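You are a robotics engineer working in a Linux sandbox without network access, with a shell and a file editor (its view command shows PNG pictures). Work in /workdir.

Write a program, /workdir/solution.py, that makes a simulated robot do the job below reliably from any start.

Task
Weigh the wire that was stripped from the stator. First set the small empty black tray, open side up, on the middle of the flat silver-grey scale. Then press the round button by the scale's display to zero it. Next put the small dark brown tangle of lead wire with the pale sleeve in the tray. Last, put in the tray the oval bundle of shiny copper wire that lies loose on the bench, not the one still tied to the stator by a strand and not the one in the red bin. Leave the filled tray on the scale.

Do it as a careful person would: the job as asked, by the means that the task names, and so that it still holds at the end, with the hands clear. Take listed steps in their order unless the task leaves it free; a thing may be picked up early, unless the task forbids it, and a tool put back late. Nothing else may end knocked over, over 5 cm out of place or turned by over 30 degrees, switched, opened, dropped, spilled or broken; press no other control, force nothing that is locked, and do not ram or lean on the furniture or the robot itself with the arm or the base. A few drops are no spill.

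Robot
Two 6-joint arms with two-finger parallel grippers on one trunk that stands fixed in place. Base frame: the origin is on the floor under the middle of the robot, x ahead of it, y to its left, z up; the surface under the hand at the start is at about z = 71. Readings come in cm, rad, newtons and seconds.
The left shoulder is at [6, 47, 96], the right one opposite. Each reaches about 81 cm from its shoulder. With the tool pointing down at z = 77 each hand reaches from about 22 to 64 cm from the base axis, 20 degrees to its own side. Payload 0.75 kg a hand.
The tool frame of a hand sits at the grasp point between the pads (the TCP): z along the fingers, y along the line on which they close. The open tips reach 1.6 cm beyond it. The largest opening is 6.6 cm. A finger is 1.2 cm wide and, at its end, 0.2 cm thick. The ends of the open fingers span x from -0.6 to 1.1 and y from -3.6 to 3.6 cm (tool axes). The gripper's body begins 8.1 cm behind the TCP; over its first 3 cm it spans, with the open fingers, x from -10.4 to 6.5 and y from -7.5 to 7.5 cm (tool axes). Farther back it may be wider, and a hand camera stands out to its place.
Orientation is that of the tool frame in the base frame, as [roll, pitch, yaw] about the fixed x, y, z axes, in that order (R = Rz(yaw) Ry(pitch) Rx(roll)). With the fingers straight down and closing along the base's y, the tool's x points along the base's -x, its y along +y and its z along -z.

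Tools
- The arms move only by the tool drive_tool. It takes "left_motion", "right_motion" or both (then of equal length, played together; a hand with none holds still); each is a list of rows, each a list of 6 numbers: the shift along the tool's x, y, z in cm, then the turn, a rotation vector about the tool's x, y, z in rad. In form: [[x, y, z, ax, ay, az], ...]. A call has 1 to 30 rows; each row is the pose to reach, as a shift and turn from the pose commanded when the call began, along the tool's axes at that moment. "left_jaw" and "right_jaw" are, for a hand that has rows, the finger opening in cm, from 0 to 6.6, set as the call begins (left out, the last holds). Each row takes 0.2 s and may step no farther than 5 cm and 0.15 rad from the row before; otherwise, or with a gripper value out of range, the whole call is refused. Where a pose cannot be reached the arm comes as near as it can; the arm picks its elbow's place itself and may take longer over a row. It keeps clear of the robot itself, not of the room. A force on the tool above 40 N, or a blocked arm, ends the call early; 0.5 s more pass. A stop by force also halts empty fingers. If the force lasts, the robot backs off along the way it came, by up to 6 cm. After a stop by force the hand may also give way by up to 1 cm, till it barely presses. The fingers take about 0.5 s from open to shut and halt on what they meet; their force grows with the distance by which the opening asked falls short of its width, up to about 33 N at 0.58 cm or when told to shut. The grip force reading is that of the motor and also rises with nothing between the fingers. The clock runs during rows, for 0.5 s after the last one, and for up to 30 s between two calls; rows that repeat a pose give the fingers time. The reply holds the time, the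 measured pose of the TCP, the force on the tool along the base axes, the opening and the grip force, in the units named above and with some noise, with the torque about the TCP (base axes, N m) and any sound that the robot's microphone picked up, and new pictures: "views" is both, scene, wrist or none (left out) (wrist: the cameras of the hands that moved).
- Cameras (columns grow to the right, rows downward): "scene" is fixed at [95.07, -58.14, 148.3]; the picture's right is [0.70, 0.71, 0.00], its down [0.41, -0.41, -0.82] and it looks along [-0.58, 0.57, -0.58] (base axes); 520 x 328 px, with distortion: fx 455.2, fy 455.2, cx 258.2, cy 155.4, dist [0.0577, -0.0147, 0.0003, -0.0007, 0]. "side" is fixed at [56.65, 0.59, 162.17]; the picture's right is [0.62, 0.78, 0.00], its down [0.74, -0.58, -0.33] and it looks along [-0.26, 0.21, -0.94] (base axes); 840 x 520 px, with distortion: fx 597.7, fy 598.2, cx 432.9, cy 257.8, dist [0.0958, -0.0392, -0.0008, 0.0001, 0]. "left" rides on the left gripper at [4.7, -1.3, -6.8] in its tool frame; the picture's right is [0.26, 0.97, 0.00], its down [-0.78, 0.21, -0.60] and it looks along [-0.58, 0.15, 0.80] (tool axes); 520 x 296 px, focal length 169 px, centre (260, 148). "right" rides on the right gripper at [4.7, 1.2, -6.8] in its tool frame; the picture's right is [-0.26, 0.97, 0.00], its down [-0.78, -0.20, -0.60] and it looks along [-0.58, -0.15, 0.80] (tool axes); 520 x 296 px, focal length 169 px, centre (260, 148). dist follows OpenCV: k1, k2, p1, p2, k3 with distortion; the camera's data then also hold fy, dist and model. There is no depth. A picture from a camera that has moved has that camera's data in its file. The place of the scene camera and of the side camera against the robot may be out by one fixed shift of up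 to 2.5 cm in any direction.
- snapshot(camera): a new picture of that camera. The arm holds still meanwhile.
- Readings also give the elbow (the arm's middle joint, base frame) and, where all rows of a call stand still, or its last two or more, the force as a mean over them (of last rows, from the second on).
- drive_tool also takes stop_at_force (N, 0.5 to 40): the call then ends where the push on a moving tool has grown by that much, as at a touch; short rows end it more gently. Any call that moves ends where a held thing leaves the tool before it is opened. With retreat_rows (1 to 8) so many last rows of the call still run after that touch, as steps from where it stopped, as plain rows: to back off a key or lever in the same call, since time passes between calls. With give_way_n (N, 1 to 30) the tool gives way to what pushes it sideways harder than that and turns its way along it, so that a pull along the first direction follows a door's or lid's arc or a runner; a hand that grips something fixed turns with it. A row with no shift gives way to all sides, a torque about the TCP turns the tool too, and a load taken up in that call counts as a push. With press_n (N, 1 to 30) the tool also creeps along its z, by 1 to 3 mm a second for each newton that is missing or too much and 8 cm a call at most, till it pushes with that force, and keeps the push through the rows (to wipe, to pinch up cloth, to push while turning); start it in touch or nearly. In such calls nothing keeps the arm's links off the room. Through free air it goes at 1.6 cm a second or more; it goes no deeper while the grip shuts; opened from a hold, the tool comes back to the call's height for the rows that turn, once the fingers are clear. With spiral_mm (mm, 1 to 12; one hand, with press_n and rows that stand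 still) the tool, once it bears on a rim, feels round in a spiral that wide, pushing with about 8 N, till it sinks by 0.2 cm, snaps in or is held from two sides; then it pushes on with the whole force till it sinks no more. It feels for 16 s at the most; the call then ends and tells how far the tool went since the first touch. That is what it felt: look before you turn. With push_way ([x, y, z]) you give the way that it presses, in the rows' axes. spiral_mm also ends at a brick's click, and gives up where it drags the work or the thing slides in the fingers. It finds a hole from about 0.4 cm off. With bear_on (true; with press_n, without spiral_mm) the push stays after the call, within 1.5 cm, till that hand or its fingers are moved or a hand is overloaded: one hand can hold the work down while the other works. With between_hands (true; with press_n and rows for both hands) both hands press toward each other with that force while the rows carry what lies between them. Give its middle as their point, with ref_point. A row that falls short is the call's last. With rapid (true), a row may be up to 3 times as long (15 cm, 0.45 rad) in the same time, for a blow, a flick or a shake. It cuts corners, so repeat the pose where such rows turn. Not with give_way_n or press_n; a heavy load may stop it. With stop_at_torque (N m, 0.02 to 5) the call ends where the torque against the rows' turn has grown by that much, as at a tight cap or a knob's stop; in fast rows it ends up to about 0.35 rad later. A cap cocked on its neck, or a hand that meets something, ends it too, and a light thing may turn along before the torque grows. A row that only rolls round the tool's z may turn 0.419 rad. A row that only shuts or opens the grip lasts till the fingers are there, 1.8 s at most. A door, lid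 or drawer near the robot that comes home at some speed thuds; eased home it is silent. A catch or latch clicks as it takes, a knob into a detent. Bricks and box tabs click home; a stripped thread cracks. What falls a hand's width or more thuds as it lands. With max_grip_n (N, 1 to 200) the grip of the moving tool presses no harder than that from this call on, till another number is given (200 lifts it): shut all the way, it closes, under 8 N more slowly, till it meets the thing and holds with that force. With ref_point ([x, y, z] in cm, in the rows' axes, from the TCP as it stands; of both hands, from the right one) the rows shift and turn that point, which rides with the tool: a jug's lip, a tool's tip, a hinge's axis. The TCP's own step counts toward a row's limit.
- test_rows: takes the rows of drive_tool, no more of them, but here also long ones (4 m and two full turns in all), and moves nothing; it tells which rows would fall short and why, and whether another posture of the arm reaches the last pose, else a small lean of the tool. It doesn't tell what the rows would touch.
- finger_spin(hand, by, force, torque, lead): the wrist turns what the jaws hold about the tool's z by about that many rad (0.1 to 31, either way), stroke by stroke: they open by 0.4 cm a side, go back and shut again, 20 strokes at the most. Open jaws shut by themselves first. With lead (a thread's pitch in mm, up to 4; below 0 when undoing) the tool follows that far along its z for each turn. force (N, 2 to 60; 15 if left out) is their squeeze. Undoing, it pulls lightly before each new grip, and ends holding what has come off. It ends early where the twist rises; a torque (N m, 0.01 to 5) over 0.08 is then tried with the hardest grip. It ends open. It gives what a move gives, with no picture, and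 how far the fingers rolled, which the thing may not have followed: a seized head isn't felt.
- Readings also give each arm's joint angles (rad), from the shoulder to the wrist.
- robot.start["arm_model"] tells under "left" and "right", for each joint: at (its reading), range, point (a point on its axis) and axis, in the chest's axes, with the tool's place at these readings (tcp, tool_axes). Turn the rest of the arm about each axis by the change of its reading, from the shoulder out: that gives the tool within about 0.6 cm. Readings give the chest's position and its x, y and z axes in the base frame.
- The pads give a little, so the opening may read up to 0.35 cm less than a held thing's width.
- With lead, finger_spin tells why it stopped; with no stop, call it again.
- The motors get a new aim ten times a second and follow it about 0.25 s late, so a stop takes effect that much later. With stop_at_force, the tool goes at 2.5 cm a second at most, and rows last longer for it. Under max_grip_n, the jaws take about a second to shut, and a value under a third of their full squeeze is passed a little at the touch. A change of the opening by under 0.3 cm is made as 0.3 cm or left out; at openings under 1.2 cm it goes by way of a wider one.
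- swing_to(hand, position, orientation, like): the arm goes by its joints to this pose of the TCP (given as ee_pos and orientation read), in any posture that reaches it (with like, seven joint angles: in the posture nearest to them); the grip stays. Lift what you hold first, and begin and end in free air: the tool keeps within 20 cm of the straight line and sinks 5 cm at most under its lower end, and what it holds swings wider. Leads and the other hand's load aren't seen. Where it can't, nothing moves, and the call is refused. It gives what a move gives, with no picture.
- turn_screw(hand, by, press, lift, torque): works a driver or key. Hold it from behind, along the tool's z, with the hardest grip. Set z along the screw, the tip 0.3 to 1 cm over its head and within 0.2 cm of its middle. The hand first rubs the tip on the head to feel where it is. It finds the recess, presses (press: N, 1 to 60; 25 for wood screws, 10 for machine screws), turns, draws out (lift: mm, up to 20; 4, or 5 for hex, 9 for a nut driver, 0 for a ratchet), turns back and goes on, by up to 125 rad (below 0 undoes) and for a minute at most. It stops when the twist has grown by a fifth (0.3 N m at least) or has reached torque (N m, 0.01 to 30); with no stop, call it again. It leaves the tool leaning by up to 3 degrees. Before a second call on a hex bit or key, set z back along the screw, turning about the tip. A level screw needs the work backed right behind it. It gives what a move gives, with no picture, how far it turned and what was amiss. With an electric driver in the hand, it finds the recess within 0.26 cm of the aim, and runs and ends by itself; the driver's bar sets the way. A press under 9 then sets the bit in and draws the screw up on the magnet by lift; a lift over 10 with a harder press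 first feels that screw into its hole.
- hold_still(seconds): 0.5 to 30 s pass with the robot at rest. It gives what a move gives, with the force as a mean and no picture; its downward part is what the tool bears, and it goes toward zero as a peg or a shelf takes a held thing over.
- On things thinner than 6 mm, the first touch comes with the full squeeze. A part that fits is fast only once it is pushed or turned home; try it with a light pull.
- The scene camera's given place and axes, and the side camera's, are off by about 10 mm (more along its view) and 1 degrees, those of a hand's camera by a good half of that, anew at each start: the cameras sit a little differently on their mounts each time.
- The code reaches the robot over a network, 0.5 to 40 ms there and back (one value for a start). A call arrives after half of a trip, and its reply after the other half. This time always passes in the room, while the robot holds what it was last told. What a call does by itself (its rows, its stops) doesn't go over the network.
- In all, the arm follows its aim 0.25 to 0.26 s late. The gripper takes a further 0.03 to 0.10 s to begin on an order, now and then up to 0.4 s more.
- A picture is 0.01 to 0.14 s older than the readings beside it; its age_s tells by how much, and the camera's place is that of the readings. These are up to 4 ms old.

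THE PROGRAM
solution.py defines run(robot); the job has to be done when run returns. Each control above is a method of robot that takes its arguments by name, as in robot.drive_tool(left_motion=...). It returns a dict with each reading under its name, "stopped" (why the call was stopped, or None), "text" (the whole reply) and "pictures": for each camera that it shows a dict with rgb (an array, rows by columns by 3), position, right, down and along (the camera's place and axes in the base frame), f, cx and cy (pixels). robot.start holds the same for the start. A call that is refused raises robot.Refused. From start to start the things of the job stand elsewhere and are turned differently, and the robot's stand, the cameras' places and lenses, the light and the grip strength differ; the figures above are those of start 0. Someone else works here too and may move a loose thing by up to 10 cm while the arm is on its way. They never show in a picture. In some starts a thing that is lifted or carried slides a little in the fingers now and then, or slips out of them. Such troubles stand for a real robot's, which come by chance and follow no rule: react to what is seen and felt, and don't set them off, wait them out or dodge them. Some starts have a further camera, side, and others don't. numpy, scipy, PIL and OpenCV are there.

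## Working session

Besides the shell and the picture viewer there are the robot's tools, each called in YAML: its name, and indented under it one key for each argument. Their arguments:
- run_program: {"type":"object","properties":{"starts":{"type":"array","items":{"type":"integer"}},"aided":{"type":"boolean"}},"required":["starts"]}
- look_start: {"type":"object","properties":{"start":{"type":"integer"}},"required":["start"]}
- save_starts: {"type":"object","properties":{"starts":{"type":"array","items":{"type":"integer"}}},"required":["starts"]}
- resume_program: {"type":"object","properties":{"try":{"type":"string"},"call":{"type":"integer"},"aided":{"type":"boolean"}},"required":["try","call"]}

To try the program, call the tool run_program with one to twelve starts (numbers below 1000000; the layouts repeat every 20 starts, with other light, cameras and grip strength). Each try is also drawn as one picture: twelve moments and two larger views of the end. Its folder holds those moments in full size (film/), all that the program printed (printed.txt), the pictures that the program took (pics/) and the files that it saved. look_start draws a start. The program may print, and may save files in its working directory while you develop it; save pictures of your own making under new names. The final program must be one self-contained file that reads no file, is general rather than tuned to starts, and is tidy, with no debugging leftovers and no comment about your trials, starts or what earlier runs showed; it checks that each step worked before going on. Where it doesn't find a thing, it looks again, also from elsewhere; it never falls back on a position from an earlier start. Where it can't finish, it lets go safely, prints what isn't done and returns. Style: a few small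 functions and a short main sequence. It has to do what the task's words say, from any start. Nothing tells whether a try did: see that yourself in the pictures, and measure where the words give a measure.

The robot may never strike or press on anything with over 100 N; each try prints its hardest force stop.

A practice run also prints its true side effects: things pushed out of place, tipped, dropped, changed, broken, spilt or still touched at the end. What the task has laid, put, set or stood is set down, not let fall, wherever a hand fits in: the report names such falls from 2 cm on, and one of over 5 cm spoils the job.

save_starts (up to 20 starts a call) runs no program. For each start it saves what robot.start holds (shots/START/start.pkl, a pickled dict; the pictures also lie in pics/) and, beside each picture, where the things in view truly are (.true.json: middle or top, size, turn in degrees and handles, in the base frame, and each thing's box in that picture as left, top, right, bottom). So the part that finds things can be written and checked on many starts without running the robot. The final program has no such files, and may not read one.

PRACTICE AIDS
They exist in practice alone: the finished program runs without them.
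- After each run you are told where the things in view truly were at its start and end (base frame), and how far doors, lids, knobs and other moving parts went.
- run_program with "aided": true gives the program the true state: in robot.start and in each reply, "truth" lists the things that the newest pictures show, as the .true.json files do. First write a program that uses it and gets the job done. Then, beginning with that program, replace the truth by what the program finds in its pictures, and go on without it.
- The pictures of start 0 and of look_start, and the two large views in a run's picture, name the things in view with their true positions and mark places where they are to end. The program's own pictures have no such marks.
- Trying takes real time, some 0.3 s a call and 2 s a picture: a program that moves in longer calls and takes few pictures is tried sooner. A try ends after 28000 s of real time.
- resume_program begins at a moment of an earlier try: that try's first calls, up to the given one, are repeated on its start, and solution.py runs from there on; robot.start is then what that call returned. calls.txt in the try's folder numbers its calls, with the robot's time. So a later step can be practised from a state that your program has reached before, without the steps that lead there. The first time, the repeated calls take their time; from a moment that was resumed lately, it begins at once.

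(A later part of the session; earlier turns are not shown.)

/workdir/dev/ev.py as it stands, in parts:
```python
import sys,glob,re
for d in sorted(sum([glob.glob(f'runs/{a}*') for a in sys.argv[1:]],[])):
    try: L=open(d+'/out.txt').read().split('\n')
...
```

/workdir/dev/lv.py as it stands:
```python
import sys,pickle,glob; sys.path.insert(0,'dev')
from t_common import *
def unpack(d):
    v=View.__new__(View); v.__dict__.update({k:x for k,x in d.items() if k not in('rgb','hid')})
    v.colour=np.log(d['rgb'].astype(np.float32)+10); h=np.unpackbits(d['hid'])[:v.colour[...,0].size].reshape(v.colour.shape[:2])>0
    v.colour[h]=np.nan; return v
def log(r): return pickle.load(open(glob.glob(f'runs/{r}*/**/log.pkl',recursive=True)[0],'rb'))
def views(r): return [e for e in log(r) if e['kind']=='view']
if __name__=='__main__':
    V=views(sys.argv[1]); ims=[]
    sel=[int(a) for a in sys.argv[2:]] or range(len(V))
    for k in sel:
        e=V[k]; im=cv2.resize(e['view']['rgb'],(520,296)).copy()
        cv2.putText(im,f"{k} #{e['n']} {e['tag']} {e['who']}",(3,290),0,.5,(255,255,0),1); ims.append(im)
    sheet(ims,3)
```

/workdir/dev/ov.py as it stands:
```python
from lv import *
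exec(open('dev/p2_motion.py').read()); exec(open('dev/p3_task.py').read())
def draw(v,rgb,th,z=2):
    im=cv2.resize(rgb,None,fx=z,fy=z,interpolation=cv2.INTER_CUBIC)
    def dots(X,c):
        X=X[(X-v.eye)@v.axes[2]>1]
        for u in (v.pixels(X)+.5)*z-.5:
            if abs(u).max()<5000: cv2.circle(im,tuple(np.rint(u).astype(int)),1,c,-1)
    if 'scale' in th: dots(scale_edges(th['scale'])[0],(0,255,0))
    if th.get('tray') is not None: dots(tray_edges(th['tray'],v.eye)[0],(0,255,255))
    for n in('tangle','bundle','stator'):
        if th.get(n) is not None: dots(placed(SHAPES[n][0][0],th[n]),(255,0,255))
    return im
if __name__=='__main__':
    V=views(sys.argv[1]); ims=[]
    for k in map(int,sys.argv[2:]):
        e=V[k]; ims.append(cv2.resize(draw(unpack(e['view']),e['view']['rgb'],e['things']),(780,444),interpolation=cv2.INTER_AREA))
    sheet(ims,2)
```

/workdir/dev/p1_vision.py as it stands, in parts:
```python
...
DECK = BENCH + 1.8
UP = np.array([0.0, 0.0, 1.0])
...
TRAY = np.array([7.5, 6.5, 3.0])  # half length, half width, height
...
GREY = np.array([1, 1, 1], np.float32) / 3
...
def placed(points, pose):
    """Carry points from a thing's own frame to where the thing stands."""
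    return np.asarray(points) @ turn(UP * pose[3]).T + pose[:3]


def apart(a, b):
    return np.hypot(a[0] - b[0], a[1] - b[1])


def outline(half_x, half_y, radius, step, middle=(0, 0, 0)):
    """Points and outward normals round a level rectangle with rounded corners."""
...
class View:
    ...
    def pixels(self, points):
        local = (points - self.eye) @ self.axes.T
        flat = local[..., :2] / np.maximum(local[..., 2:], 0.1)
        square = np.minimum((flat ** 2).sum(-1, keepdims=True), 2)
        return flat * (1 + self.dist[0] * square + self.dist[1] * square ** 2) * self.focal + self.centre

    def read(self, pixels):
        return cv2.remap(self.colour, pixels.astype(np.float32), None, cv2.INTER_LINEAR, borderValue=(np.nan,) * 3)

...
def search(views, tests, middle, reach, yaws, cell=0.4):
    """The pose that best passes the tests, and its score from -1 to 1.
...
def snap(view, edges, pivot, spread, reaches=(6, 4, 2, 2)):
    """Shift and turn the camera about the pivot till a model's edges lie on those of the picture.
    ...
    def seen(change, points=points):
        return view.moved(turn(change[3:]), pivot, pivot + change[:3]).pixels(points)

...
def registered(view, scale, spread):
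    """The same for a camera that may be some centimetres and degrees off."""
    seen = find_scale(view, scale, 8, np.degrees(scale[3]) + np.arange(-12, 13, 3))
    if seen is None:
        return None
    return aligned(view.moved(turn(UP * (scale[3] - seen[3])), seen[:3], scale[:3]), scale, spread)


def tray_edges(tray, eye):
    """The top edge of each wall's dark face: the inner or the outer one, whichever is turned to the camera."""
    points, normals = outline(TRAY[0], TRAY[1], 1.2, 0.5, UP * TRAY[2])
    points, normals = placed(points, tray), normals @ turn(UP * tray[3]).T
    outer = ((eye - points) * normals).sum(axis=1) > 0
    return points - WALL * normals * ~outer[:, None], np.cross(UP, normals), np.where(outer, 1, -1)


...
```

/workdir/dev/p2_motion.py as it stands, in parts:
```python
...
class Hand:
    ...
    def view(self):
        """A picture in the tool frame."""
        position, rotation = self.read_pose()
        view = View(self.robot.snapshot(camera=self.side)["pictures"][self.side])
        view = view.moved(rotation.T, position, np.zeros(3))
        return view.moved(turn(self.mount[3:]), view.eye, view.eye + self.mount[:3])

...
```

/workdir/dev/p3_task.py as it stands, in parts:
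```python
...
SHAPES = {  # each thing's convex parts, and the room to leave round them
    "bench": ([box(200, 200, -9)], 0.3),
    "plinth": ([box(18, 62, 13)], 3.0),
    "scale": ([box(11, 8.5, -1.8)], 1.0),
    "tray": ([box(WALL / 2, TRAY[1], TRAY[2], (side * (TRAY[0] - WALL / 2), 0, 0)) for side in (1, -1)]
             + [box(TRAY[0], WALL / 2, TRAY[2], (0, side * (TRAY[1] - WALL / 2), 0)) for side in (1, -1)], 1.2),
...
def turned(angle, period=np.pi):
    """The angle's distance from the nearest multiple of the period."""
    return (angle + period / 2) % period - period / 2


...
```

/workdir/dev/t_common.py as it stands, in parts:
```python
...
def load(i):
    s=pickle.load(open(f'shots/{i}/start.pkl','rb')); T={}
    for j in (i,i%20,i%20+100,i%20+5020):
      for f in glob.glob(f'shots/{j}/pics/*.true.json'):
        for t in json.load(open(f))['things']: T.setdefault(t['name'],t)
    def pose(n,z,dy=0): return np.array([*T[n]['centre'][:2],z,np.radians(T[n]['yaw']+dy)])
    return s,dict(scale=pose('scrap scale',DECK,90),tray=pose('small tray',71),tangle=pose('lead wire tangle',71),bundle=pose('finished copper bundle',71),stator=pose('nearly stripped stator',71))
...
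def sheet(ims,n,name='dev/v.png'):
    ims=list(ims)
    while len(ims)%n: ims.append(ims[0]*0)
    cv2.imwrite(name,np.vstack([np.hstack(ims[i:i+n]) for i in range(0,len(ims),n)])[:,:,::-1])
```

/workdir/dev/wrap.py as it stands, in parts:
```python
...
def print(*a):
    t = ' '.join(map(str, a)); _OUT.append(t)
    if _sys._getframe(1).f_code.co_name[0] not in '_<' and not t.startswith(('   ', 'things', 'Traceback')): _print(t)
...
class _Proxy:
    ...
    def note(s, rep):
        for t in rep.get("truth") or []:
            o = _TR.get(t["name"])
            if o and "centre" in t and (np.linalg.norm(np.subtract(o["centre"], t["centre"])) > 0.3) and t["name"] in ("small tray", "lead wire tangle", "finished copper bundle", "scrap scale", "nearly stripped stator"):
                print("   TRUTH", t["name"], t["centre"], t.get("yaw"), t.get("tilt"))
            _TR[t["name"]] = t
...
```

View /workdir/dev/v.png

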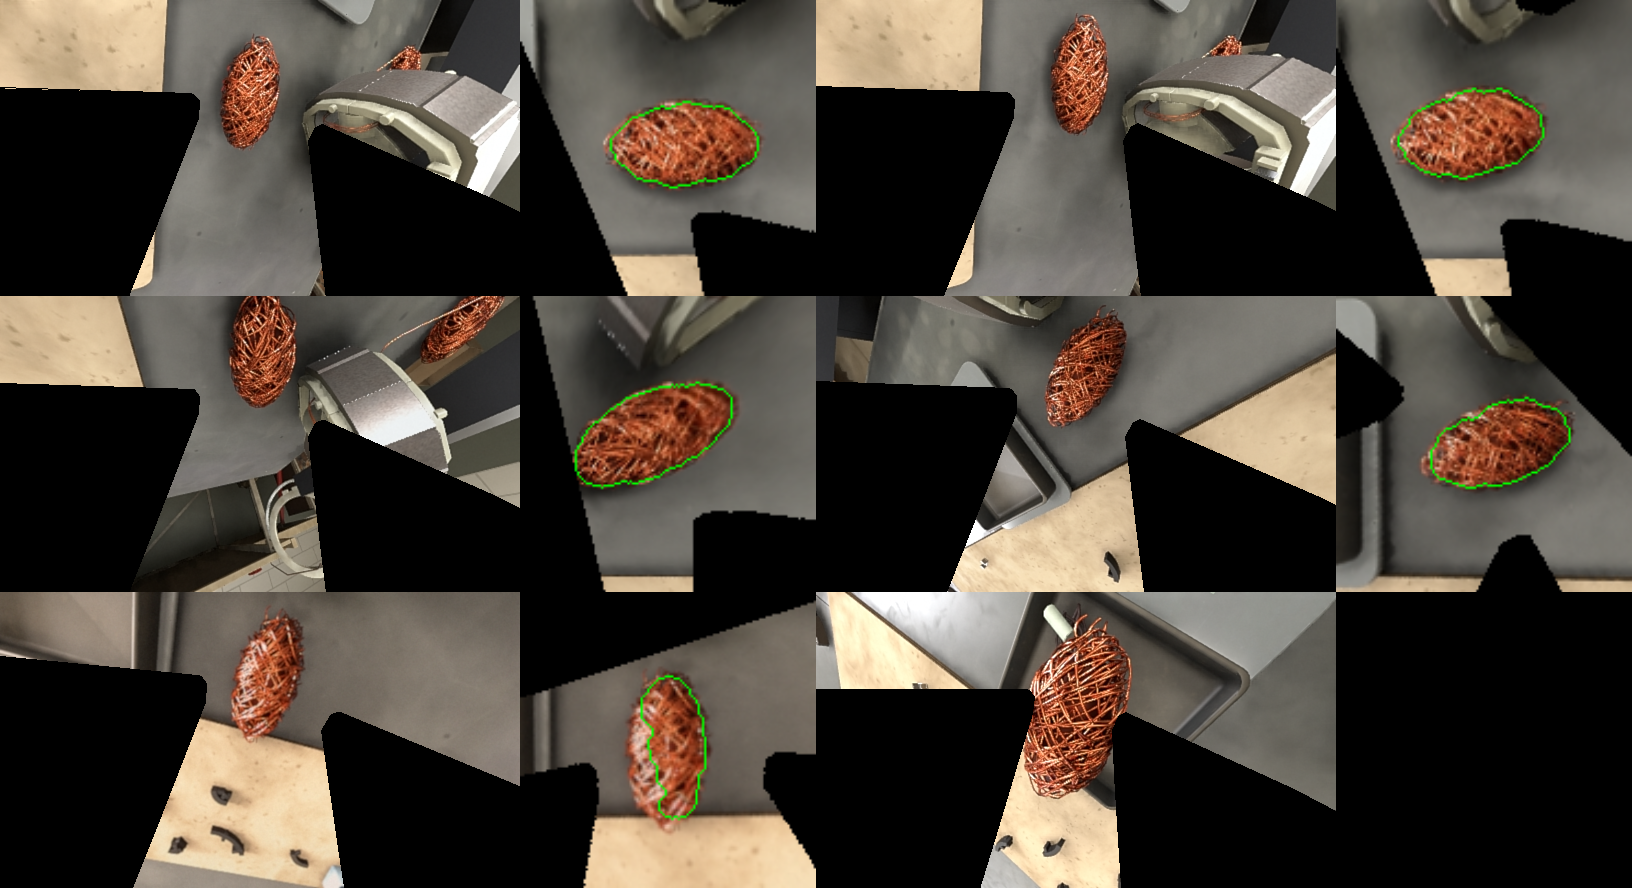

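```bash
cd /workdir; cat > dev/ds.py <<'EOF'
from ov import *
import os
NAMES=dict(tray='small tray',tangle='lead wire tangle',bundle='finished copper bundle',stator='nearly stripped stator',scale='scrap scale')
HALF=dict(tray=1.5,tangle=1.2,bundle=2.3,stator=8.1,scale=-.9)
def entries(pats=('0',)):
    for d in sorted(sum([glob.glob(f'runs/{a}*') for a in pats],[])):
        if int(d[5:8])<7 or not os.path.exists(d+'/log.pkl'): continue
        L=pickle.load(open(d+'/log.pkl','rb')); V=[e for e in L if e['kind']=='view']
        if not V or not V[-1]['truth']: continue
        sc=next((e['things']['scale'] for e in V if 'scale' in e['things']),None)
        if sc is None: continue
        ts=V[0]['truth']['scrap scale']['centre']; seen={}
        calls={e['n']:e for e in L if e['kind']=='call'}
        for k,e in enumerate(V):
            e['run']=d[5:]; e['k']=k; e['T']={}; e['scale']=sc
            now={t['name'] for t in calls[e['n']]['reply'].get('truth',[])}
            for n,full in NAMES.items():
                t=e['truth'].get(full)
                cand=[x for x in calls[e['n']]['reply'].get('truth',[]) if x['name']==full and x['centre'][1]>-55]
                if cand: t=cand[0]
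                if t and t['centre'][1]<-55: t=seen.get(n)
                if t:
                    seen[n]=t
                    p=placed(np.r_[np.subtract(t['centre'],ts)[:2],0],sc); e['T'][n]=np.array([p[0],p[1],t['centre'][2]-HALF[n],np.radians(t['yaw'])+sc[3]])
                    e['T'][n+'_tilt']=t.get('tilt',0)
            v=unpack(e['view'])
            if e['who']=='survey' and e['tag'] in('scene','side'):
                v=registered(v,sc,[2,2,2,.015,.015,.05])
                if v is None: print('unregistered',e['run'],e['tag']); continue
            e['v']=v
            yield e
def framed(e,n,pad=0):
    """share of the thing's outline that is in the clear part of the picture"""
    if n not in e['T']: return 0
    X=placed(np.vstack(SHAPES[n][0]),e['T'][n]); X=np.vstack([X,(X+X.mean(0))/2])
    return np.isfinite(e['v'].read(e['v'].pixels(X[None]))[0,:,0]).mean()
def label(im,t):
    im=im.copy(); cv2.putText(im,t,(3,im.shape[0]-6),0,.45,(255,255,0),1); return im
EOF
cat > dev/f1.py <<'EOF'
from ds import *
ims=[];N=0
for e in entries():
    if not e['hand'] or e['who'].startswith('survey') or 'tray' not in e['T']: continue
    if not(e['who'].endswith('settled/look_at/look_from') or ('approach/look_from' in e['who'] and apart(e['hand']['pose'][0],e['T']['tray'])<16 and e['hand']['pose'][0][2]>86)): continue
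    if framed(e,'tray')<.5: continue
    T=e['T']['tray']; view=e['v']; middle=np.array([T[0]+1,T[1]-1,71 if T[2]<72.5 else DECK])
    wall, out = outline(TRAY[0] - 0.35, TRAY[1] - 0.35, 1, 1.5, UP * 1.5)
    tests = [(wall + 2.4 * out, wall, GREY * 2), (wall - 2.4 * out, wall, GREY * 2)]
    tray, score = search([view], tests, middle, 10, np.radians(np.arange(0, 180, 4)))
    change, share = snap(view, tray_edges(tray, view.eye), tray[:3] + UP * TRAY[2], [1, 1, 0.6, 0.03, 0.03, 0.1])
    p=tray - [change[0], change[1], 0, change[5]]; N+=1
    if score<.5 or share<.83 or apart(p,T)>1:
        print(e['run'],e['k'],round(score,2),round(share,2),p[:2]-T[:2],np.degrees(turned(p[3]-T[3])).round(),e['T']['tray_tilt'])
        ims.append(label(cv2.resize(draw(view,e['view']['rgb'],dict(tray=p)),(520,296),interpolation=cv2.INTER_AREA)[:170,100:490],f"{e['run']} {e['k']}"))
print(N); sheet(ims[:24],4)
EOF
python dev/f1.py
```

```text
Traceback (most recent call last):
  File "/workdir/dev/f1.py", line 3, in <module>
    for e in entries():
             ~~~~~~~^^
  File "/workdir/dev/ds.py", line 28, in entries
    v=registered(v,sc,[2,2,2,.015,.015,.05])
  File "/workdir/dev/t_common.py", line 17, in registered
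    v=View(s['pictures'][cam])
           ~^^^^^^^^^^^^
TypeError: 'View' object is not subscriptable
```

View /workdir/dev/v.png

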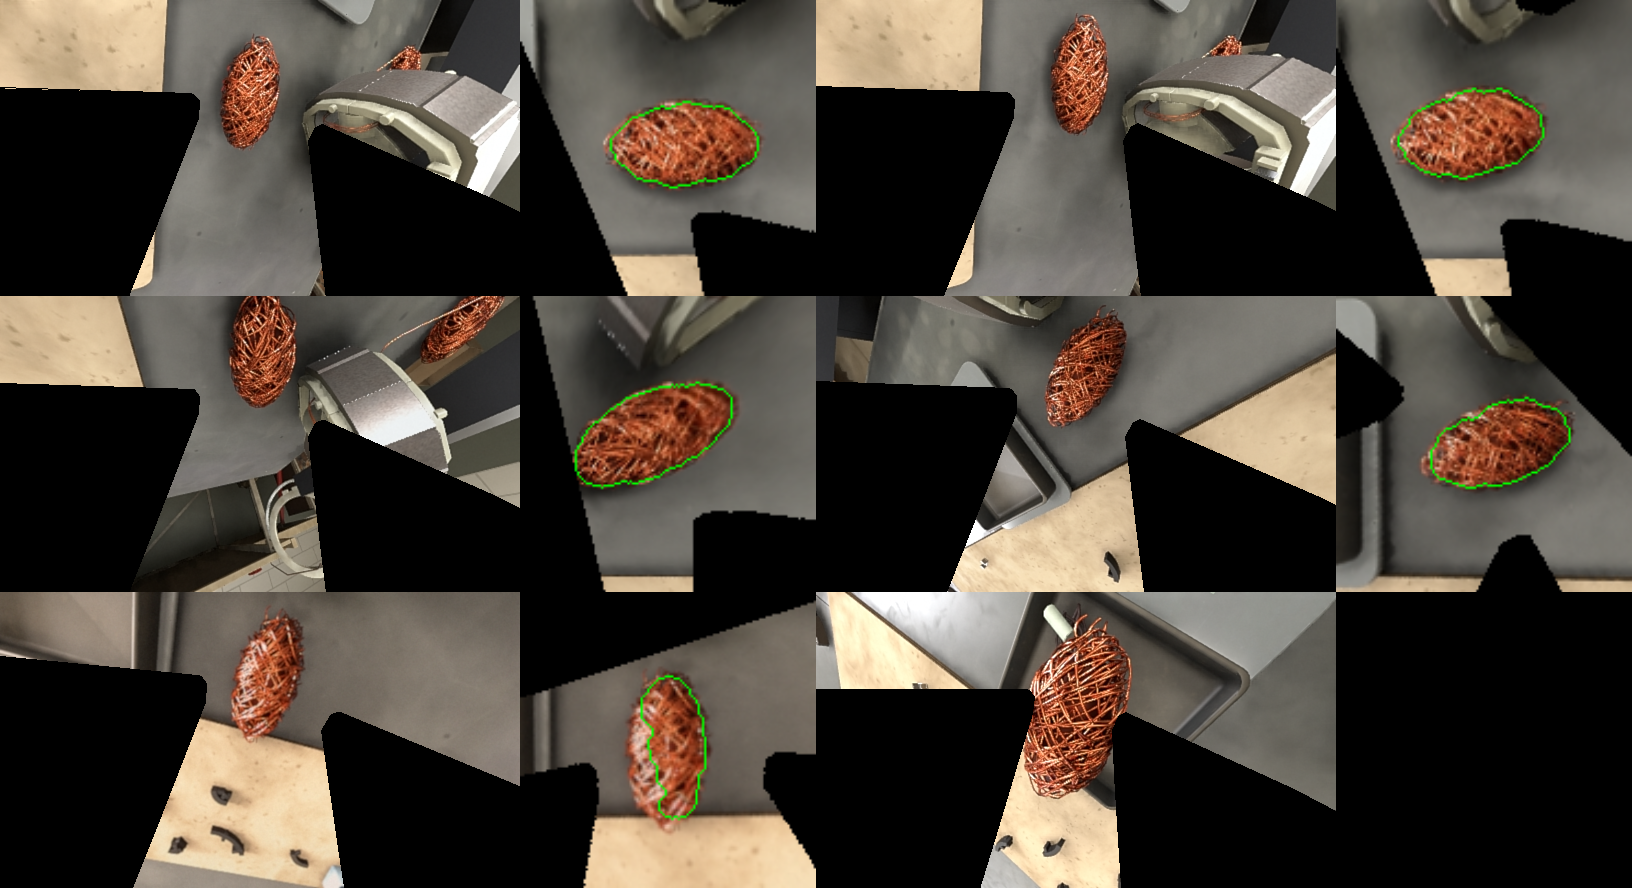

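```bash
cd /workdir; ls; ls dev; ls runs; wc -l dev/p*.py; cat dev/mk.sh; cat dev/p1_vision.py
```

```text
dev
pics
runs
shots
solution.py
start0
a1.py
a2.py
a3.py
a4.py
a5.py
a6.py
a7.py
a8.py
b1.py
base.py
drift.py
dry.py
dry2.py
ds.py
e1.py
e2.py
e3.py
ev.py
f1.py
geo.py
kin.py
logm.py
lv.py
m0.png
m1.png
m2.png
m3.png
mk.sh
mont.py
ov.py
p1_vision.py
p2_motion.py
p3_task.py
pick.py
summ.py
t1.py
t2.py
t3.py
t4.py
t5.py
t_common.py
v.png
v1.png
wrap.py
002_start1
003_start1
003_start2
003_start25
004_start22
004_start43
004_start67
004_start90
007_start7
008_start1
008_start2
008_start6
008_start7
009_start201
009_start223
009_start244
009_start265
009_start288
009_start309
009_start330
009_start351
010_start201
011_start223
011_start244
011_start265
011_start288
011_start309
011_start330
011_start351
011_start372
011_start393
011_start414
  275 dev/p1_vision.py
  174 dev/p2_motion.py
  350 dev/p3_task.py
    6 dev/pick.py
  805 total
#!/bin/bash
cd /workdir
if [ "$1" = final ]; then cat dev/p1_vision.py dev/p2_motion.py dev/p3_task.py > solution.py
else cat dev/p1_vision.py dev/p2_motion.py dev/p3_task.py dev/wrap.py > solution.py; fi
python -c "import solution" && wc -l solution.py
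"""Weigh the stripped wire: tray onto the scale, zero it, then the lead tangle and the copper bundle into the tray.

Lengths are cm and angles rad. A pose is (x, y, z, yaw), with z at the thing's foot. All places are kept in one
frame that is fixed to the scale; every camera and both hands are calibrated against the scale's outline.
"""
import copy
import itertools

import cv2
import numpy as np
from scipy import ndimage
from scipy.optimize import least_squares
from scipy.spatial import ConvexHull
from scipy.spatial.transform import Rotation

BENCH = 71.0
DECK = BENCH + 1.8
UP = np.array([0.0, 0.0, 1.0])
PAN = np.array([1.8, 0.0, 0.0])  # middle of the weighing area; the scale's x points away from its display
DISPLAY = np.array([-8.6, 0.0, 0.0])
BUTTON = np.array([-8.6, -5.5, 0.25])
TRAY = np.array([7.5, 6.5, 3.0])  # half length, half width, height
WALL = 0.38
ZONE = np.array([43.0, 12.0, BENCH]), np.array([20.0, 48.0])  # middle and half size of the bench within reach

# Mixes of log red, green and blue.
GREY = np.array([1, 1, 1], np.float32) / 3
CREAM = np.array([-1, 2, -1], np.float32)
RED = np.array([1, -1, 0], np.float32)
WARM = np.array([1, 0, -1], np.float32)


# ---------------------------------------------------------------- geometry

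def turn(vector):
    return cv2.Rodrigues(np.array(vector, float))[0]


def turn_between(start, end):
    return Rotation.from_matrix(end @ start.T).as_rotvec()


def placed(points, pose):
    """Carry points from a thing's own frame to where the thing stands."""
    return np.asarray(points) @ turn(UP * pose[3]).T + pose[:3]


def apart(a, b):
    return np.hypot(a[0] - b[0], a[1] - b[1])


def outline(half_x, half_y, radius, step, middle=(0, 0, 0)):
    """Points and outward normals round a level rectangle with rounded corners."""
    x, y = half_x - radius, half_y - radius
    spots = [(s * x, t, s, 0) for s in (1, -1) for t in np.arange(step / 2 - y, y, step)]
    spots += [(t, s * y, 0, s) for s in (1, -1) for t in np.arange(step / 2 - x, x, step)]
    for angle in (np.arange(12) + 0.5) * np.pi / 6 if radius else ():
        c, s = np.cos(angle), np.sin(angle)
        spots.append((np.sign(c) * x, np.sign(s) * y, c, s))
    core, normals = (np.pad(part, ((0, 0), (0, 1))) for part in np.hsplit(np.array(spots), 2))
    return core + radius * normals + middle, normals


# ---------------------------------------------------------------- pictures

class View:
    """A picture in log colours, with its camera. Hidden pixels are NaN."""

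    def __init__(self, picture):
        self.eye = np.array(picture["position"], float)
        self.axes = np.array([picture[key] for key in ("right", "down", "along")], float)
        self.focal = np.array([picture["f"], picture.get("fy", picture["f"])])
        self.centre = np.array([picture["cx"], picture["cy"]])
        self.dist = picture.get("dist", np.zeros(5))
        self.colour = np.log(picture["rgb"].astype(np.float32) + 10)

    def moved(self, rotation, old, new):
        """The same picture, its camera turned about the point `old`, which is then shifted to `new`."""
        view = copy.copy(self)
        view.eye, view.axes = rotation @ (self.eye - old) + new, self.axes @ rotation.T
        return view

    def pixels(self, points):
        local = (points - self.eye) @ self.axes.T
        flat = local[..., :2] / np.maximum(local[..., 2:], 0.1)
        square = np.minimum((flat ** 2).sum(-1, keepdims=True), 2)
        return flat * (1 + self.dist[0] * square + self.dist[1] * square ** 2) * self.focal + self.centre

    def read(self, pixels):
        return cv2.remap(self.colour, pixels.astype(np.float32), None, cv2.INTER_LINEAR, borderValue=(np.nan,) * 3)

    def hide(self, points):
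        corners = cv2.convexHull(self.pixels(points).astype(np.int32))
        cv2.fillConvexPoly(self.colour, corners, (np.nan,) * 3)

    def plan(self, middle, z, reach, cell):
        """The level plane at height z as seen from straight above, and the place of each of its cells."""
        x, y = (np.arange(-count, count + 1) * cell for count in np.rint(np.ones(2) * reach / cell))
        grid = np.stack(np.broadcast_arrays(middle[0] + x[:, None], middle[1] + y, z), -1)
        return self.read(self.pixels(grid)), grid


def search(views, tests, middle, reach, yaws, cell=0.4):
    """The pose that best passes the tests, and its score from -1 to 1.

    A test is (points, others, mix): in that mix of colours, each point is to be higher than its partner.
    """
    size, margin = 2 * np.rint(np.ones(2) * reach / cell).astype(int) + 1, round(15 / cell)
    layers = [[[view.plan(middle, middle[2] + side[0, 2], reach + margin * cell, cell)[0] @ mix for side in sides]
               for view in views] for *sides, mix in tests]
    best = (None, -1)
    for yaw in yaws:
        total = np.zeros(size, np.float32)
        for (*sides, _), plans in zip(tests, layers):
            high, low = (np.rint((side @ turn(UP * yaw).T)[:, :2] / cell).astype(int) + margin for side in sides)
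            for (i, j), (k, m), (first, second) in [(*pair, plan) for pair in zip(high, low) for plan in plans]:
                step = first[i:i + size[0], j:j + size[1]] - second[k:k + size[0], m:m + size[1]]
                total += np.clip(cv2.patchNaNs(step, 0), -1, 1)
        total /= len(views) * sum(len(test[0]) for test in tests)
        if total.max() > best[1]:
            shift = (np.array(np.unravel_index(total.argmax(), total.shape)) - size // 2) * cell
            best = (np.array([*(middle[:2] + shift), middle[2], yaw]), total.max())
    return best


def snap(view, edges, pivot, spread, reaches=(6, 4, 2, 2)):
    """Shift and turn the camera about the pivot till a model's edges lie on those of the picture.

    edges is (points, tangents, sides): side 1 is darker to the right of the tangent, -1 to its left, 0 either.
    Returns the shift and turn, and the share of the edges that fit.
    """
    points, tangents, sides = edges
    change, spread = np.zeros(6), np.array(spread)

    def seen(change, points=points):
        return view.moved(turn(change[3:]), pivot, pivot + change[:3]).pixels(points)

    for reach in reaches:
        start = seen(change)
        across = (seen(change, points + 0.01 * tangents) - start) @ [[0, 1], [-1, 0]]
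        across /= np.linalg.norm(across, axis=1, keepdims=True) + 1e-9
        steps = np.arange(-reach - 1, reach + 1.1, 0.25)
        profile = view.read(start[:, None] + steps[:, None] * across[:, None]) @ GREY
        drop, steps = np.nan_to_num(profile[:, :-8] - profile[:, 8:]), steps[4:-4]
        drop = np.where(sides[:, None], drop * sides[:, None], abs(drop))
        peak = np.argmax(drop * (1 - 0.4 * (steps / reach) ** 2), axis=1)
        visible = np.isfinite(profile).all(axis=1)
        weight = np.clip(drop[np.arange(len(peak)), peak] / 0.1, 0, 1) * visible * (abs(steps[peak]) < reach)

        def misses(change):
            return ((seen(change) - start) * across).sum(axis=1) - steps[peak]

        change = least_squares(lambda c: np.r_[weight * misses(c) / (0.15 * reach + 0.2), c / spread],
                               change, loss="cauchy", x_scale=spread).x
    return change, np.sum((abs(misses(change)) < 1) & (weight > 0.3)) / max(visible.sum(), 0.3 * len(points))


# ---------------------------------------------------------------- finding things

def scale_edges(scale):
    parts = outline(11, 8.5, 2, 0.7), outline(1.2, 3.1, 0, 0.4, DISPLAY), outline(0.9, 0.9, 0.9, 1, BUTTON - 0.1 * UP)
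    points, normals = (np.vstack(part) for part in zip(*parts))
    sides = np.concatenate([np.where(parts[0][0][:, 0] > 9, 0, 1), np.ones(len(parts[1][0])), -np.ones(12)])
    return placed(points, scale), np.cross(UP, normals) @ turn(UP * scale[3]).T, sides


def find_scale(view, middle, reach, yaws):
    """A bright plate with a greenish display and a dark button."""
    rim, out = outline(11, 8.5, 2, 1.5)
    rim, out = rim[rim[:, 0] < 9], out[rim[:, 0] < 9]
    panel, beside = outline(1.2, 3.1, 0, 1.2, DISPLAY)
    knob, around = outline(0.9, 0.9, 0.9, 1, BUTTON)
    tests = [(rim - 0.8 * out, rim + 0.8 * out, GREY * 8), (panel - 0.5 * beside, panel + 0.7 * beside, CREAM * 15),
             (knob + 0.7 * around, knob - 0.4 * around, GREY * 5)]
    scale, score = search([view], tests, np.array([*middle[:2], DECK]), reach, np.radians(yaws))
    change, share = snap(view, scale_edges(scale), scale[:3], [1, 1, 1.5, 0.03, 0.03, 0.1], (8, 6, 4, 2, 2))
    return scale - [change[0], change[1], 0, change[5]] if score > 0.5 and share > 0.7 else None


def aligned(view, scale, spread):
    """The view with its camera moved so that the scale, which it shows nearly in place, lies where it should."""
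    change, share = snap(view, scale_edges(scale), view.eye, spread, (8, 6, 4, 2, 2))
    return view.moved(turn(change[3:]), view.eye, view.eye + change[:3]) if share > 0.8 else None


def registered(view, scale, spread):
    """The same for a camera that may be some centimetres and degrees off."""
    seen = find_scale(view, scale, 8, np.degrees(scale[3]) + np.arange(-12, 13, 3))
    if seen is None:
        return None
    return aligned(view.moved(turn(UP * (scale[3] - seen[3])), seen[:3], scale[:3]), scale, spread)


def tray_edges(tray, eye):
    """The top edge of each wall's dark face: the inner or the outer one, whichever is turned to the camera."""
    points, normals = outline(TRAY[0], TRAY[1], 1.2, 0.5, UP * TRAY[2])
    points, normals = placed(points, tray), normals @ turn(UP * tray[3]).T
    outer = ((eye - points) * normals).sum(axis=1) > 0
    return points - WALL * normals * ~outer[:, None], np.cross(UP, normals), np.where(outer, 1, -1)


def find_tray(view, middle, reach):
    """Four walls that are darker than both the floor within and the ground without."""
    wall, out = outline(TRAY[0] - 0.35, TRAY[1] - 0.35, 1, 1.5, UP * 1.5)
    tests = [(wall + 2.4 * out, wall, GREY * 2), (wall - 2.4 * out, wall, GREY * 2)]
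    tray, score = search([view], tests, middle, reach, np.radians(np.arange(0, 180, 4)))
    change, share = snap(view, tray_edges(tray, view.eye), tray[:3] + UP * TRAY[2], [1, 1, 0.6, 0.03, 0.03, 0.1])
    return tray - [change[0], change[1], 0, change[5]] if score > 0.45 and share > 0.8 else None


def find_stator(views, middle, reach):
    """Cream winding frames run along both sides of the steel core's top and of its sloping shoulders."""
    tests = []
    for spots, z in (np.arange(-4.5, 5, 1.5), 16.1), ((-6.2, 6.2), 15.0), ((-7.8, 7.8), 13.4):
        frame = np.array([(x, y, z) for x in spots for y in (-3.3, 3.3)])
        tests += [(frame * [0.96, 1, 0.97], frame * [1, share, 1], CREAM * 8) for share in (0.1, 0.5)]
        tests += [(frame * [0.96, 1, 0.97], frame * [1, 2.2, 0.97], CREAM * 8)]
    stator, score = search(views, tests, np.array([*middle[:2], BENCH]), reach, np.radians(np.arange(0, 180, 5)))
    return stator if score > 0.3 else None


def shaped(mask, operation, across):
    """A morphological operation with a disc that is so many cells across."""
    disc = cv2.getStructuringElement(cv2.MORPH_ELLIPSE, (int(across) | 1,) * 2)
    return cv2.morphologyEx(mask.astype(np.float32), operation, disc)


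def oval(points, eye, half_height):
    """Pose, length and width of the lying oval thing whose outline covers these points of its middle plane."""
    middle = points.mean(axis=0)
    slant = (middle - eye)[:2] / (middle - eye)[2] * half_height
    squares, axes = np.linalg.eigh(4 * np.cov(points[:, :2].T) - np.outer(slant, slant))
    width, length = 2 * np.sqrt(np.maximum(squares, 0))
    return np.array([*(middle - UP * half_height), np.arctan2(axes[1, 1], axes[0, 1])]), length, width


def balanced_plan(view, middle, z, reach, cell):
    """A plan with the bench's colour taken out, its grid, and where it is hidden."""
    plan, grid = view.plan(middle, z, reach, cell)
    hidden = np.isnan(plan[..., 0])
    return np.nan_to_num(plan - (0 if hidden.all() else np.median(plan[~hidden], axis=0))), grid, hidden


def copper(plan, cell):
    mask = (plan @ RED > 0.3) & (plan @ WARM > 0.6)
    return shaped(shaped(mask, cv2.MORPH_CLOSE, 0.9 / cell), cv2.MORPH_OPEN, 2 / cell) > 0


def find_bundle(view, middle, reach, cell=0.15):
    """The loose bundle is a copper oval of 10 by 5 cm; the ball that hangs on the stator is a third smaller."""
    plan, grid, hidden = balanced_plan(view, middle, middle[2] + 2.3, reach + 6, cell)
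    labels, count = ndimage.label(copper(plan, cell))
    cut = set(labels[ndimage.binary_dilation(hidden, border_value=1)])
    ovals = [oval(grid[labels == k], view.eye, 2.3) for k in range(1, count + 1) if k not in cut]
    return next((pose for pose, length, width in ovals if 9 < length < 12.5 and 43 < length * width < 75), None)


def find_tangle(view, middle, reach, cell=0.15):
    """The tangle is a small dark maroon patch together with the pale sleeve that it touches."""
    plan, grid, hidden = balanced_plan(view, middle, middle[2] + 1.0, reach + 4, cell)
    plan = cv2.GaussianBlur(plan, (0, 0), 0.12 / cell)
    grey, cream = plan @ GREY, cv2.GaussianBlur(plan @ CREAM, (0, 0), 0.25 / cell)
    dark, pale = shaped(grey, cv2.MORPH_BLACKHAT, 4 / cell), shaped(grey, cv2.MORPH_TOPHAT, 2 / cell)
    maroon = np.minimum(cv2.resize(ndimage.median_filter(cream[::5, ::5], 11), cream.shape[::-1]), 0.03) - cream
    free = shaped(copper(plan, cell) | hidden, cv2.MORPH_DILATE, 1.3 / cell) == 0
    likeness = cv2.GaussianBlur(np.clip(np.minimum(maroon / 0.2, dark / 0.6), -1, 1) * free, (0, 0), 0.6 / cell)
    seed = np.unravel_index(likeness.argmax(), likeness.shape)
    near = (np.linalg.norm(grid - grid[seed], axis=2) < 4) & free
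    wire = near & (dark > 0.5 * np.max(dark * near)) & (maroon > -0.05)
    sleeve = shaped(near & (pale > 0.3 * np.max(dark * near)) & (maroon < 0), cv2.MORPH_OPEN, 0.6 / cell) > 0
    labels, _ = ndimage.label(shaped(wire | sleeve, cv2.MORPH_CLOSE, 0.9 / cell))
    if not labels[seed]:
        return None
    pose, length, width = oval(grid[labels == labels[seed]], view.eye, 1.0)
    return pose if likeness[seed] > 0.3 and 3.2 < length < 7 and 1.5 < width < 4 else None
```

```bash
cd /workdir; cat dev/p2_motion.py
```

```text
# ---------------------------------------------------------------- the arms

OPEN = 6.6
TIP = np.array([0.42, 0.0, 1.52])  # middle of the fingers' ends, in the tool frame
JOINTS = [0, 1, 3, 4, 5, 6]
FRICTION = np.radians([0.1, 0.95, 0.35, 0.15, 0.15, 0.1])  # how far each joint trails its aim


class Failed(Exception):
    """A step didn't work."""


def pointing(yaw, pitch=0.0, roll=0.0):
    """Tool axes: fingers down and camera toward yaw, rolled about that line, then pitched forward."""
    return turn(UP * yaw) @ np.diag([-1.0, 1.0, -1.0]) @ turn([roll, 0, 0]) @ turn([0, -pitch, 0])


def finger_edges():
    """The outline of the open fingers' ends as the hand's camera sees it, in the tool frame."""
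    corners = np.array([[1.44, 4.41, -1], [0.9, 3.4, 1.52], [0.9, 3.27, 1.52], [-0.05, 3.27, 1.52], [-1.76, 3.7, -3.5]])
    pieces = [(a + share * (b - a), b - a, side) for side in (1, -1)
              for a, b in corners[[[0, 1], [2, 3], [3, 4]]] * [1, side, 1] for share in np.linspace(0.15, 0.85, 12)]
    points, tangents, sides = (np.array(part) for part in zip(*pieces))
    return points, tangents, -sides


def finger_shapes(gap):
    """Points round each finger, in the tool frame."""
    sections = [(-0.05, 0.9, 0.15, 1.52), (-0.9, 1.45, 1.2, -1), (-1.8, 2.0, 3.3, -3.5), (-2.6, 2.4, 4.3, -6)]
    shape = np.array([(x, gap / 2 + y, z) for *xs, thick, z in sections for x in xs for y in (0, thick)])
    return shape, shape * [1, -1, 1]


def lattice(*axes):
    return np.array(list(itertools.product(*axes)), float)


BODY = np.vstack([lattice((-3.5, 0, 3.5), np.linspace(-7.5, 7.5, 7), (-8, -11, -14)),  # slide of the fingers
                  lattice((-7, -10.4), (-3.3, 0, 3.3), (-8, -11, -14)),  # plate
                  lattice([6.5], (-3, 0, 3), (-6, -9, -12)),  # camera
                  lattice((-3.5, 3.5), (-3.5, 3.5), (-17, -20, -23))])  # wrist


class Hand:
    """One arm. Its poses are (position, rotation) pairs in the scale's frame."""

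    def __init__(self, robot, side):
        self.robot, self.side, self.reply = robot, side, robot.start
        model, chest = robot.start["arm_model"][side], np.array(robot.start["chest position"])
        self.zero, self.limits, points, self.axes = (np.array(model[key])[JOINTS]
                                                     for key in ("at", "range", "point", "axis"))
        self.points, self.tcp, self.tool = points + chest, model["tcp"] + chest, np.transpose(model["tool_axes"])
        self.shoulder = self.points[1]
        self.limits += [0.08, -0.08]
        self.limits[[2, 4], 0] = 0.3  # elbow and wrist stay bent
        self.shift, self.twist = np.zeros(3), np.eye(3)  # from the pose that is read to the true one
        self.mount = np.zeros(6)  # from the camera's given place on the hand to the true one
        self.joints, self.lag = self.reading("joint angles")[JOINTS], np.zeros(6)  # what it was last aimed at

    def reading(self, name):
        return np.array(self.reply[f"{self.side}_{name}"])

    def read_pose(self):
        return self.reading("ee_pos"), Rotation.from_euler("xyz", self.reading("orientation")).as_matrix()

    def pose(self):
        position, rotation = self.read_pose()
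        return position + self.shift, self.twist @ rotation

    def forward(self, joints):
        """Position, rotation and Jacobian of the tool at these joint angles, as they would be read."""
        rotation, offset, axes, points = np.eye(3), np.zeros(3), [], []
        for axis, point, angle in zip(self.axes, self.points, joints - self.zero):
            axes.append(rotation @ axis)
            points.append(rotation @ point + offset)
            rotation = rotation @ turn(axis * angle)
            offset = points[-1] - rotation @ point
        position = rotation @ self.tcp + offset
        return position, rotation @ self.tool, np.hstack([np.cross(axes, position - points), axes]).T

    def solve(self, pose, joints=None):
        """Joint angles for a pose, and whether they reach it."""
        position, rotation = pose[0] - self.shift, self.twist.T @ pose[1]
        if joints is None:
            joints = np.array([0, 0, 1.6, 0, 1.5, 0.0])
            joints[0] = self.axes[0, 2] * np.arctan2(*(position - self.shoulder)[1::-1])
            joints[5] = np.sign(self.axes[5, 2]) * turn_between(self.forward(joints)[1], rotation)[2]
        for _ in range(25):
            here, axes, jacobian = self.forward(joints)
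            error = np.r_[(position - here) / 30, turn_between(axes, rotation)]
            if abs(error).max() < 1e-4:
                return joints, True
            jacobian[:3] /= 30
            step = np.linalg.solve(jacobian.T @ jacobian + 1e-4 * np.eye(6), jacobian.T @ error)
            joints = np.clip(joints + step / max(1, abs(step).max() / 0.4), *self.limits.T)
        return joints, False

    def line(self, goal, bow=(0, 0, 0), pace=4.5):
        """Poses on the way to the goal, easing in and out and swerving by bow. The wrist turns where it has room."""
        position, rotation, jacobian = self.forward(self.joints)
        position, rotation = position + self.shift, self.twist @ rotation
        yaw = jacobian[5] @ (self.solve(goal)[0] - self.joints)
        tilt = turn_between(turn(UP * yaw) @ rotation, goal[1])
        length = np.linalg.norm(goal[0] - position) + 2 * np.linalg.norm(bow)
        count = int(1.6 * max(length / pace, np.linalg.norm(tilt + UP * yaw) / 0.13)) + 1
        return [(position + t * (goal[0] - position) + (1 - (2 * t - 1) ** 4) * np.array(bow),
                 turn(t * tilt) @ turn(UP * yaw * t) @ rotation)
                for t in 0.5 - 0.5 * np.cos(np.pi * np.arange(1, count + 1) / count)]

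    def drive(self, rows, **options):
        self.reply = self.robot.drive_tool(**{f"{self.side}_motion": np.array(rows).tolist()}, **options)
        if self.reply["stopped"]:
            self.joints, self.lag = self.reading("joint angles")[JOINTS], np.zeros(6)
            raise Failed(f"the {self.side} hand was stopped: {self.reply['stopped']}")

    def follow(self, poses, touching=False):
        """Drive through the poses, aiming each joint ahead by what its friction holds it back."""
        for first in range(0, len(poses), 29):
            origin, axes, _ = self.forward(self.joints + self.lag)
            rows = [np.zeros(6)]
            for pose in poses[first:first + 29]:
                before, self.joints = self.joints, self.solve(pose, self.joints)[0]
                self.lag = np.where(abs(self.joints - before) > 6e-4, FRICTION * np.sign(self.joints - before), self.lag)
                position, rotation, _ = self.forward(self.joints + self.lag)
                step = np.r_[(position - origin) @ axes, turn_between(axes, rotation) @ axes] - rows[-1]
                rows.append(rows[-1] + step / max(1, np.linalg.norm(step[:3]) / 4.9, np.linalg.norm(step[3:]) / 0.148))
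            self.drive(rows[1:] + rows[-1:])
        if not touching:  # in free air, the next move makes up for what this one missed
            self.joints = self.reading("joint angles")[JOINTS]

    def move(self, goal, within=1.0):
        """Go straight to a pose in free air, and correct a miss."""
        for _ in range(3):
            if np.linalg.norm(goal[0] - self.pose()[0]) > within:
                self.follow(self.line(goal, pace=2))

    def touch(self, goal):
        """Go gently to a pose at which the hand may bear on something."""
        self.follow(self.line(goal, pace=1), touching=True)

    def grip(self, gap):
        self.drive(np.zeros((5, 6)), **{f"{self.side}_jaw": float(min(gap, OPEN))})

    def view(self):
        """A picture in the tool frame."""
        position, rotation = self.read_pose()
        view = View(self.robot.snapshot(camera=self.side)["pictures"][self.side])
        view = view.moved(rotation.T, position, np.zeros(3))
        return view.moved(turn(self.mount[3:]), view.eye, view.eye + self.mount[:3])

    def look(self):
        """A picture in the scale's frame, without the fingers."""
        view = self.view()
        for finger in finger_shapes(self.reading("finger_gap")):
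            view.hide(np.vstack([finger + shift for shift in 0.25 * np.vstack([np.eye(3), -np.eye(3)])]))
        position, rotation = self.pose()
        return view.moved(rotation, np.zeros(3), position)

    def calibrate_camera(self):
        """Find how the camera sits on the hand from where it sees the open fingers."""
        view = self.view()
        fits = [snap(view, finger_edges(), view.eye, [0.6] * 3 + [0.008] * 3, (first, 12, 6, 3, 2)) for first in (12, 20, 30)]
        change, share = max(fits, key=lambda fit: fit[1])
        if share > 0.85:
            self.mount += change
        return share > 0.85

    def calibrate(self, view, true_view):
        """Correct the hand's pose by as much as its camera was off."""
        rotation, position = true_view.axes.T @ view.axes, self.pose()[0]
        self.shift = self.shift + rotation @ (position - view.eye) + true_view.eye - position
        self.twist = rotation @ self.twist
```

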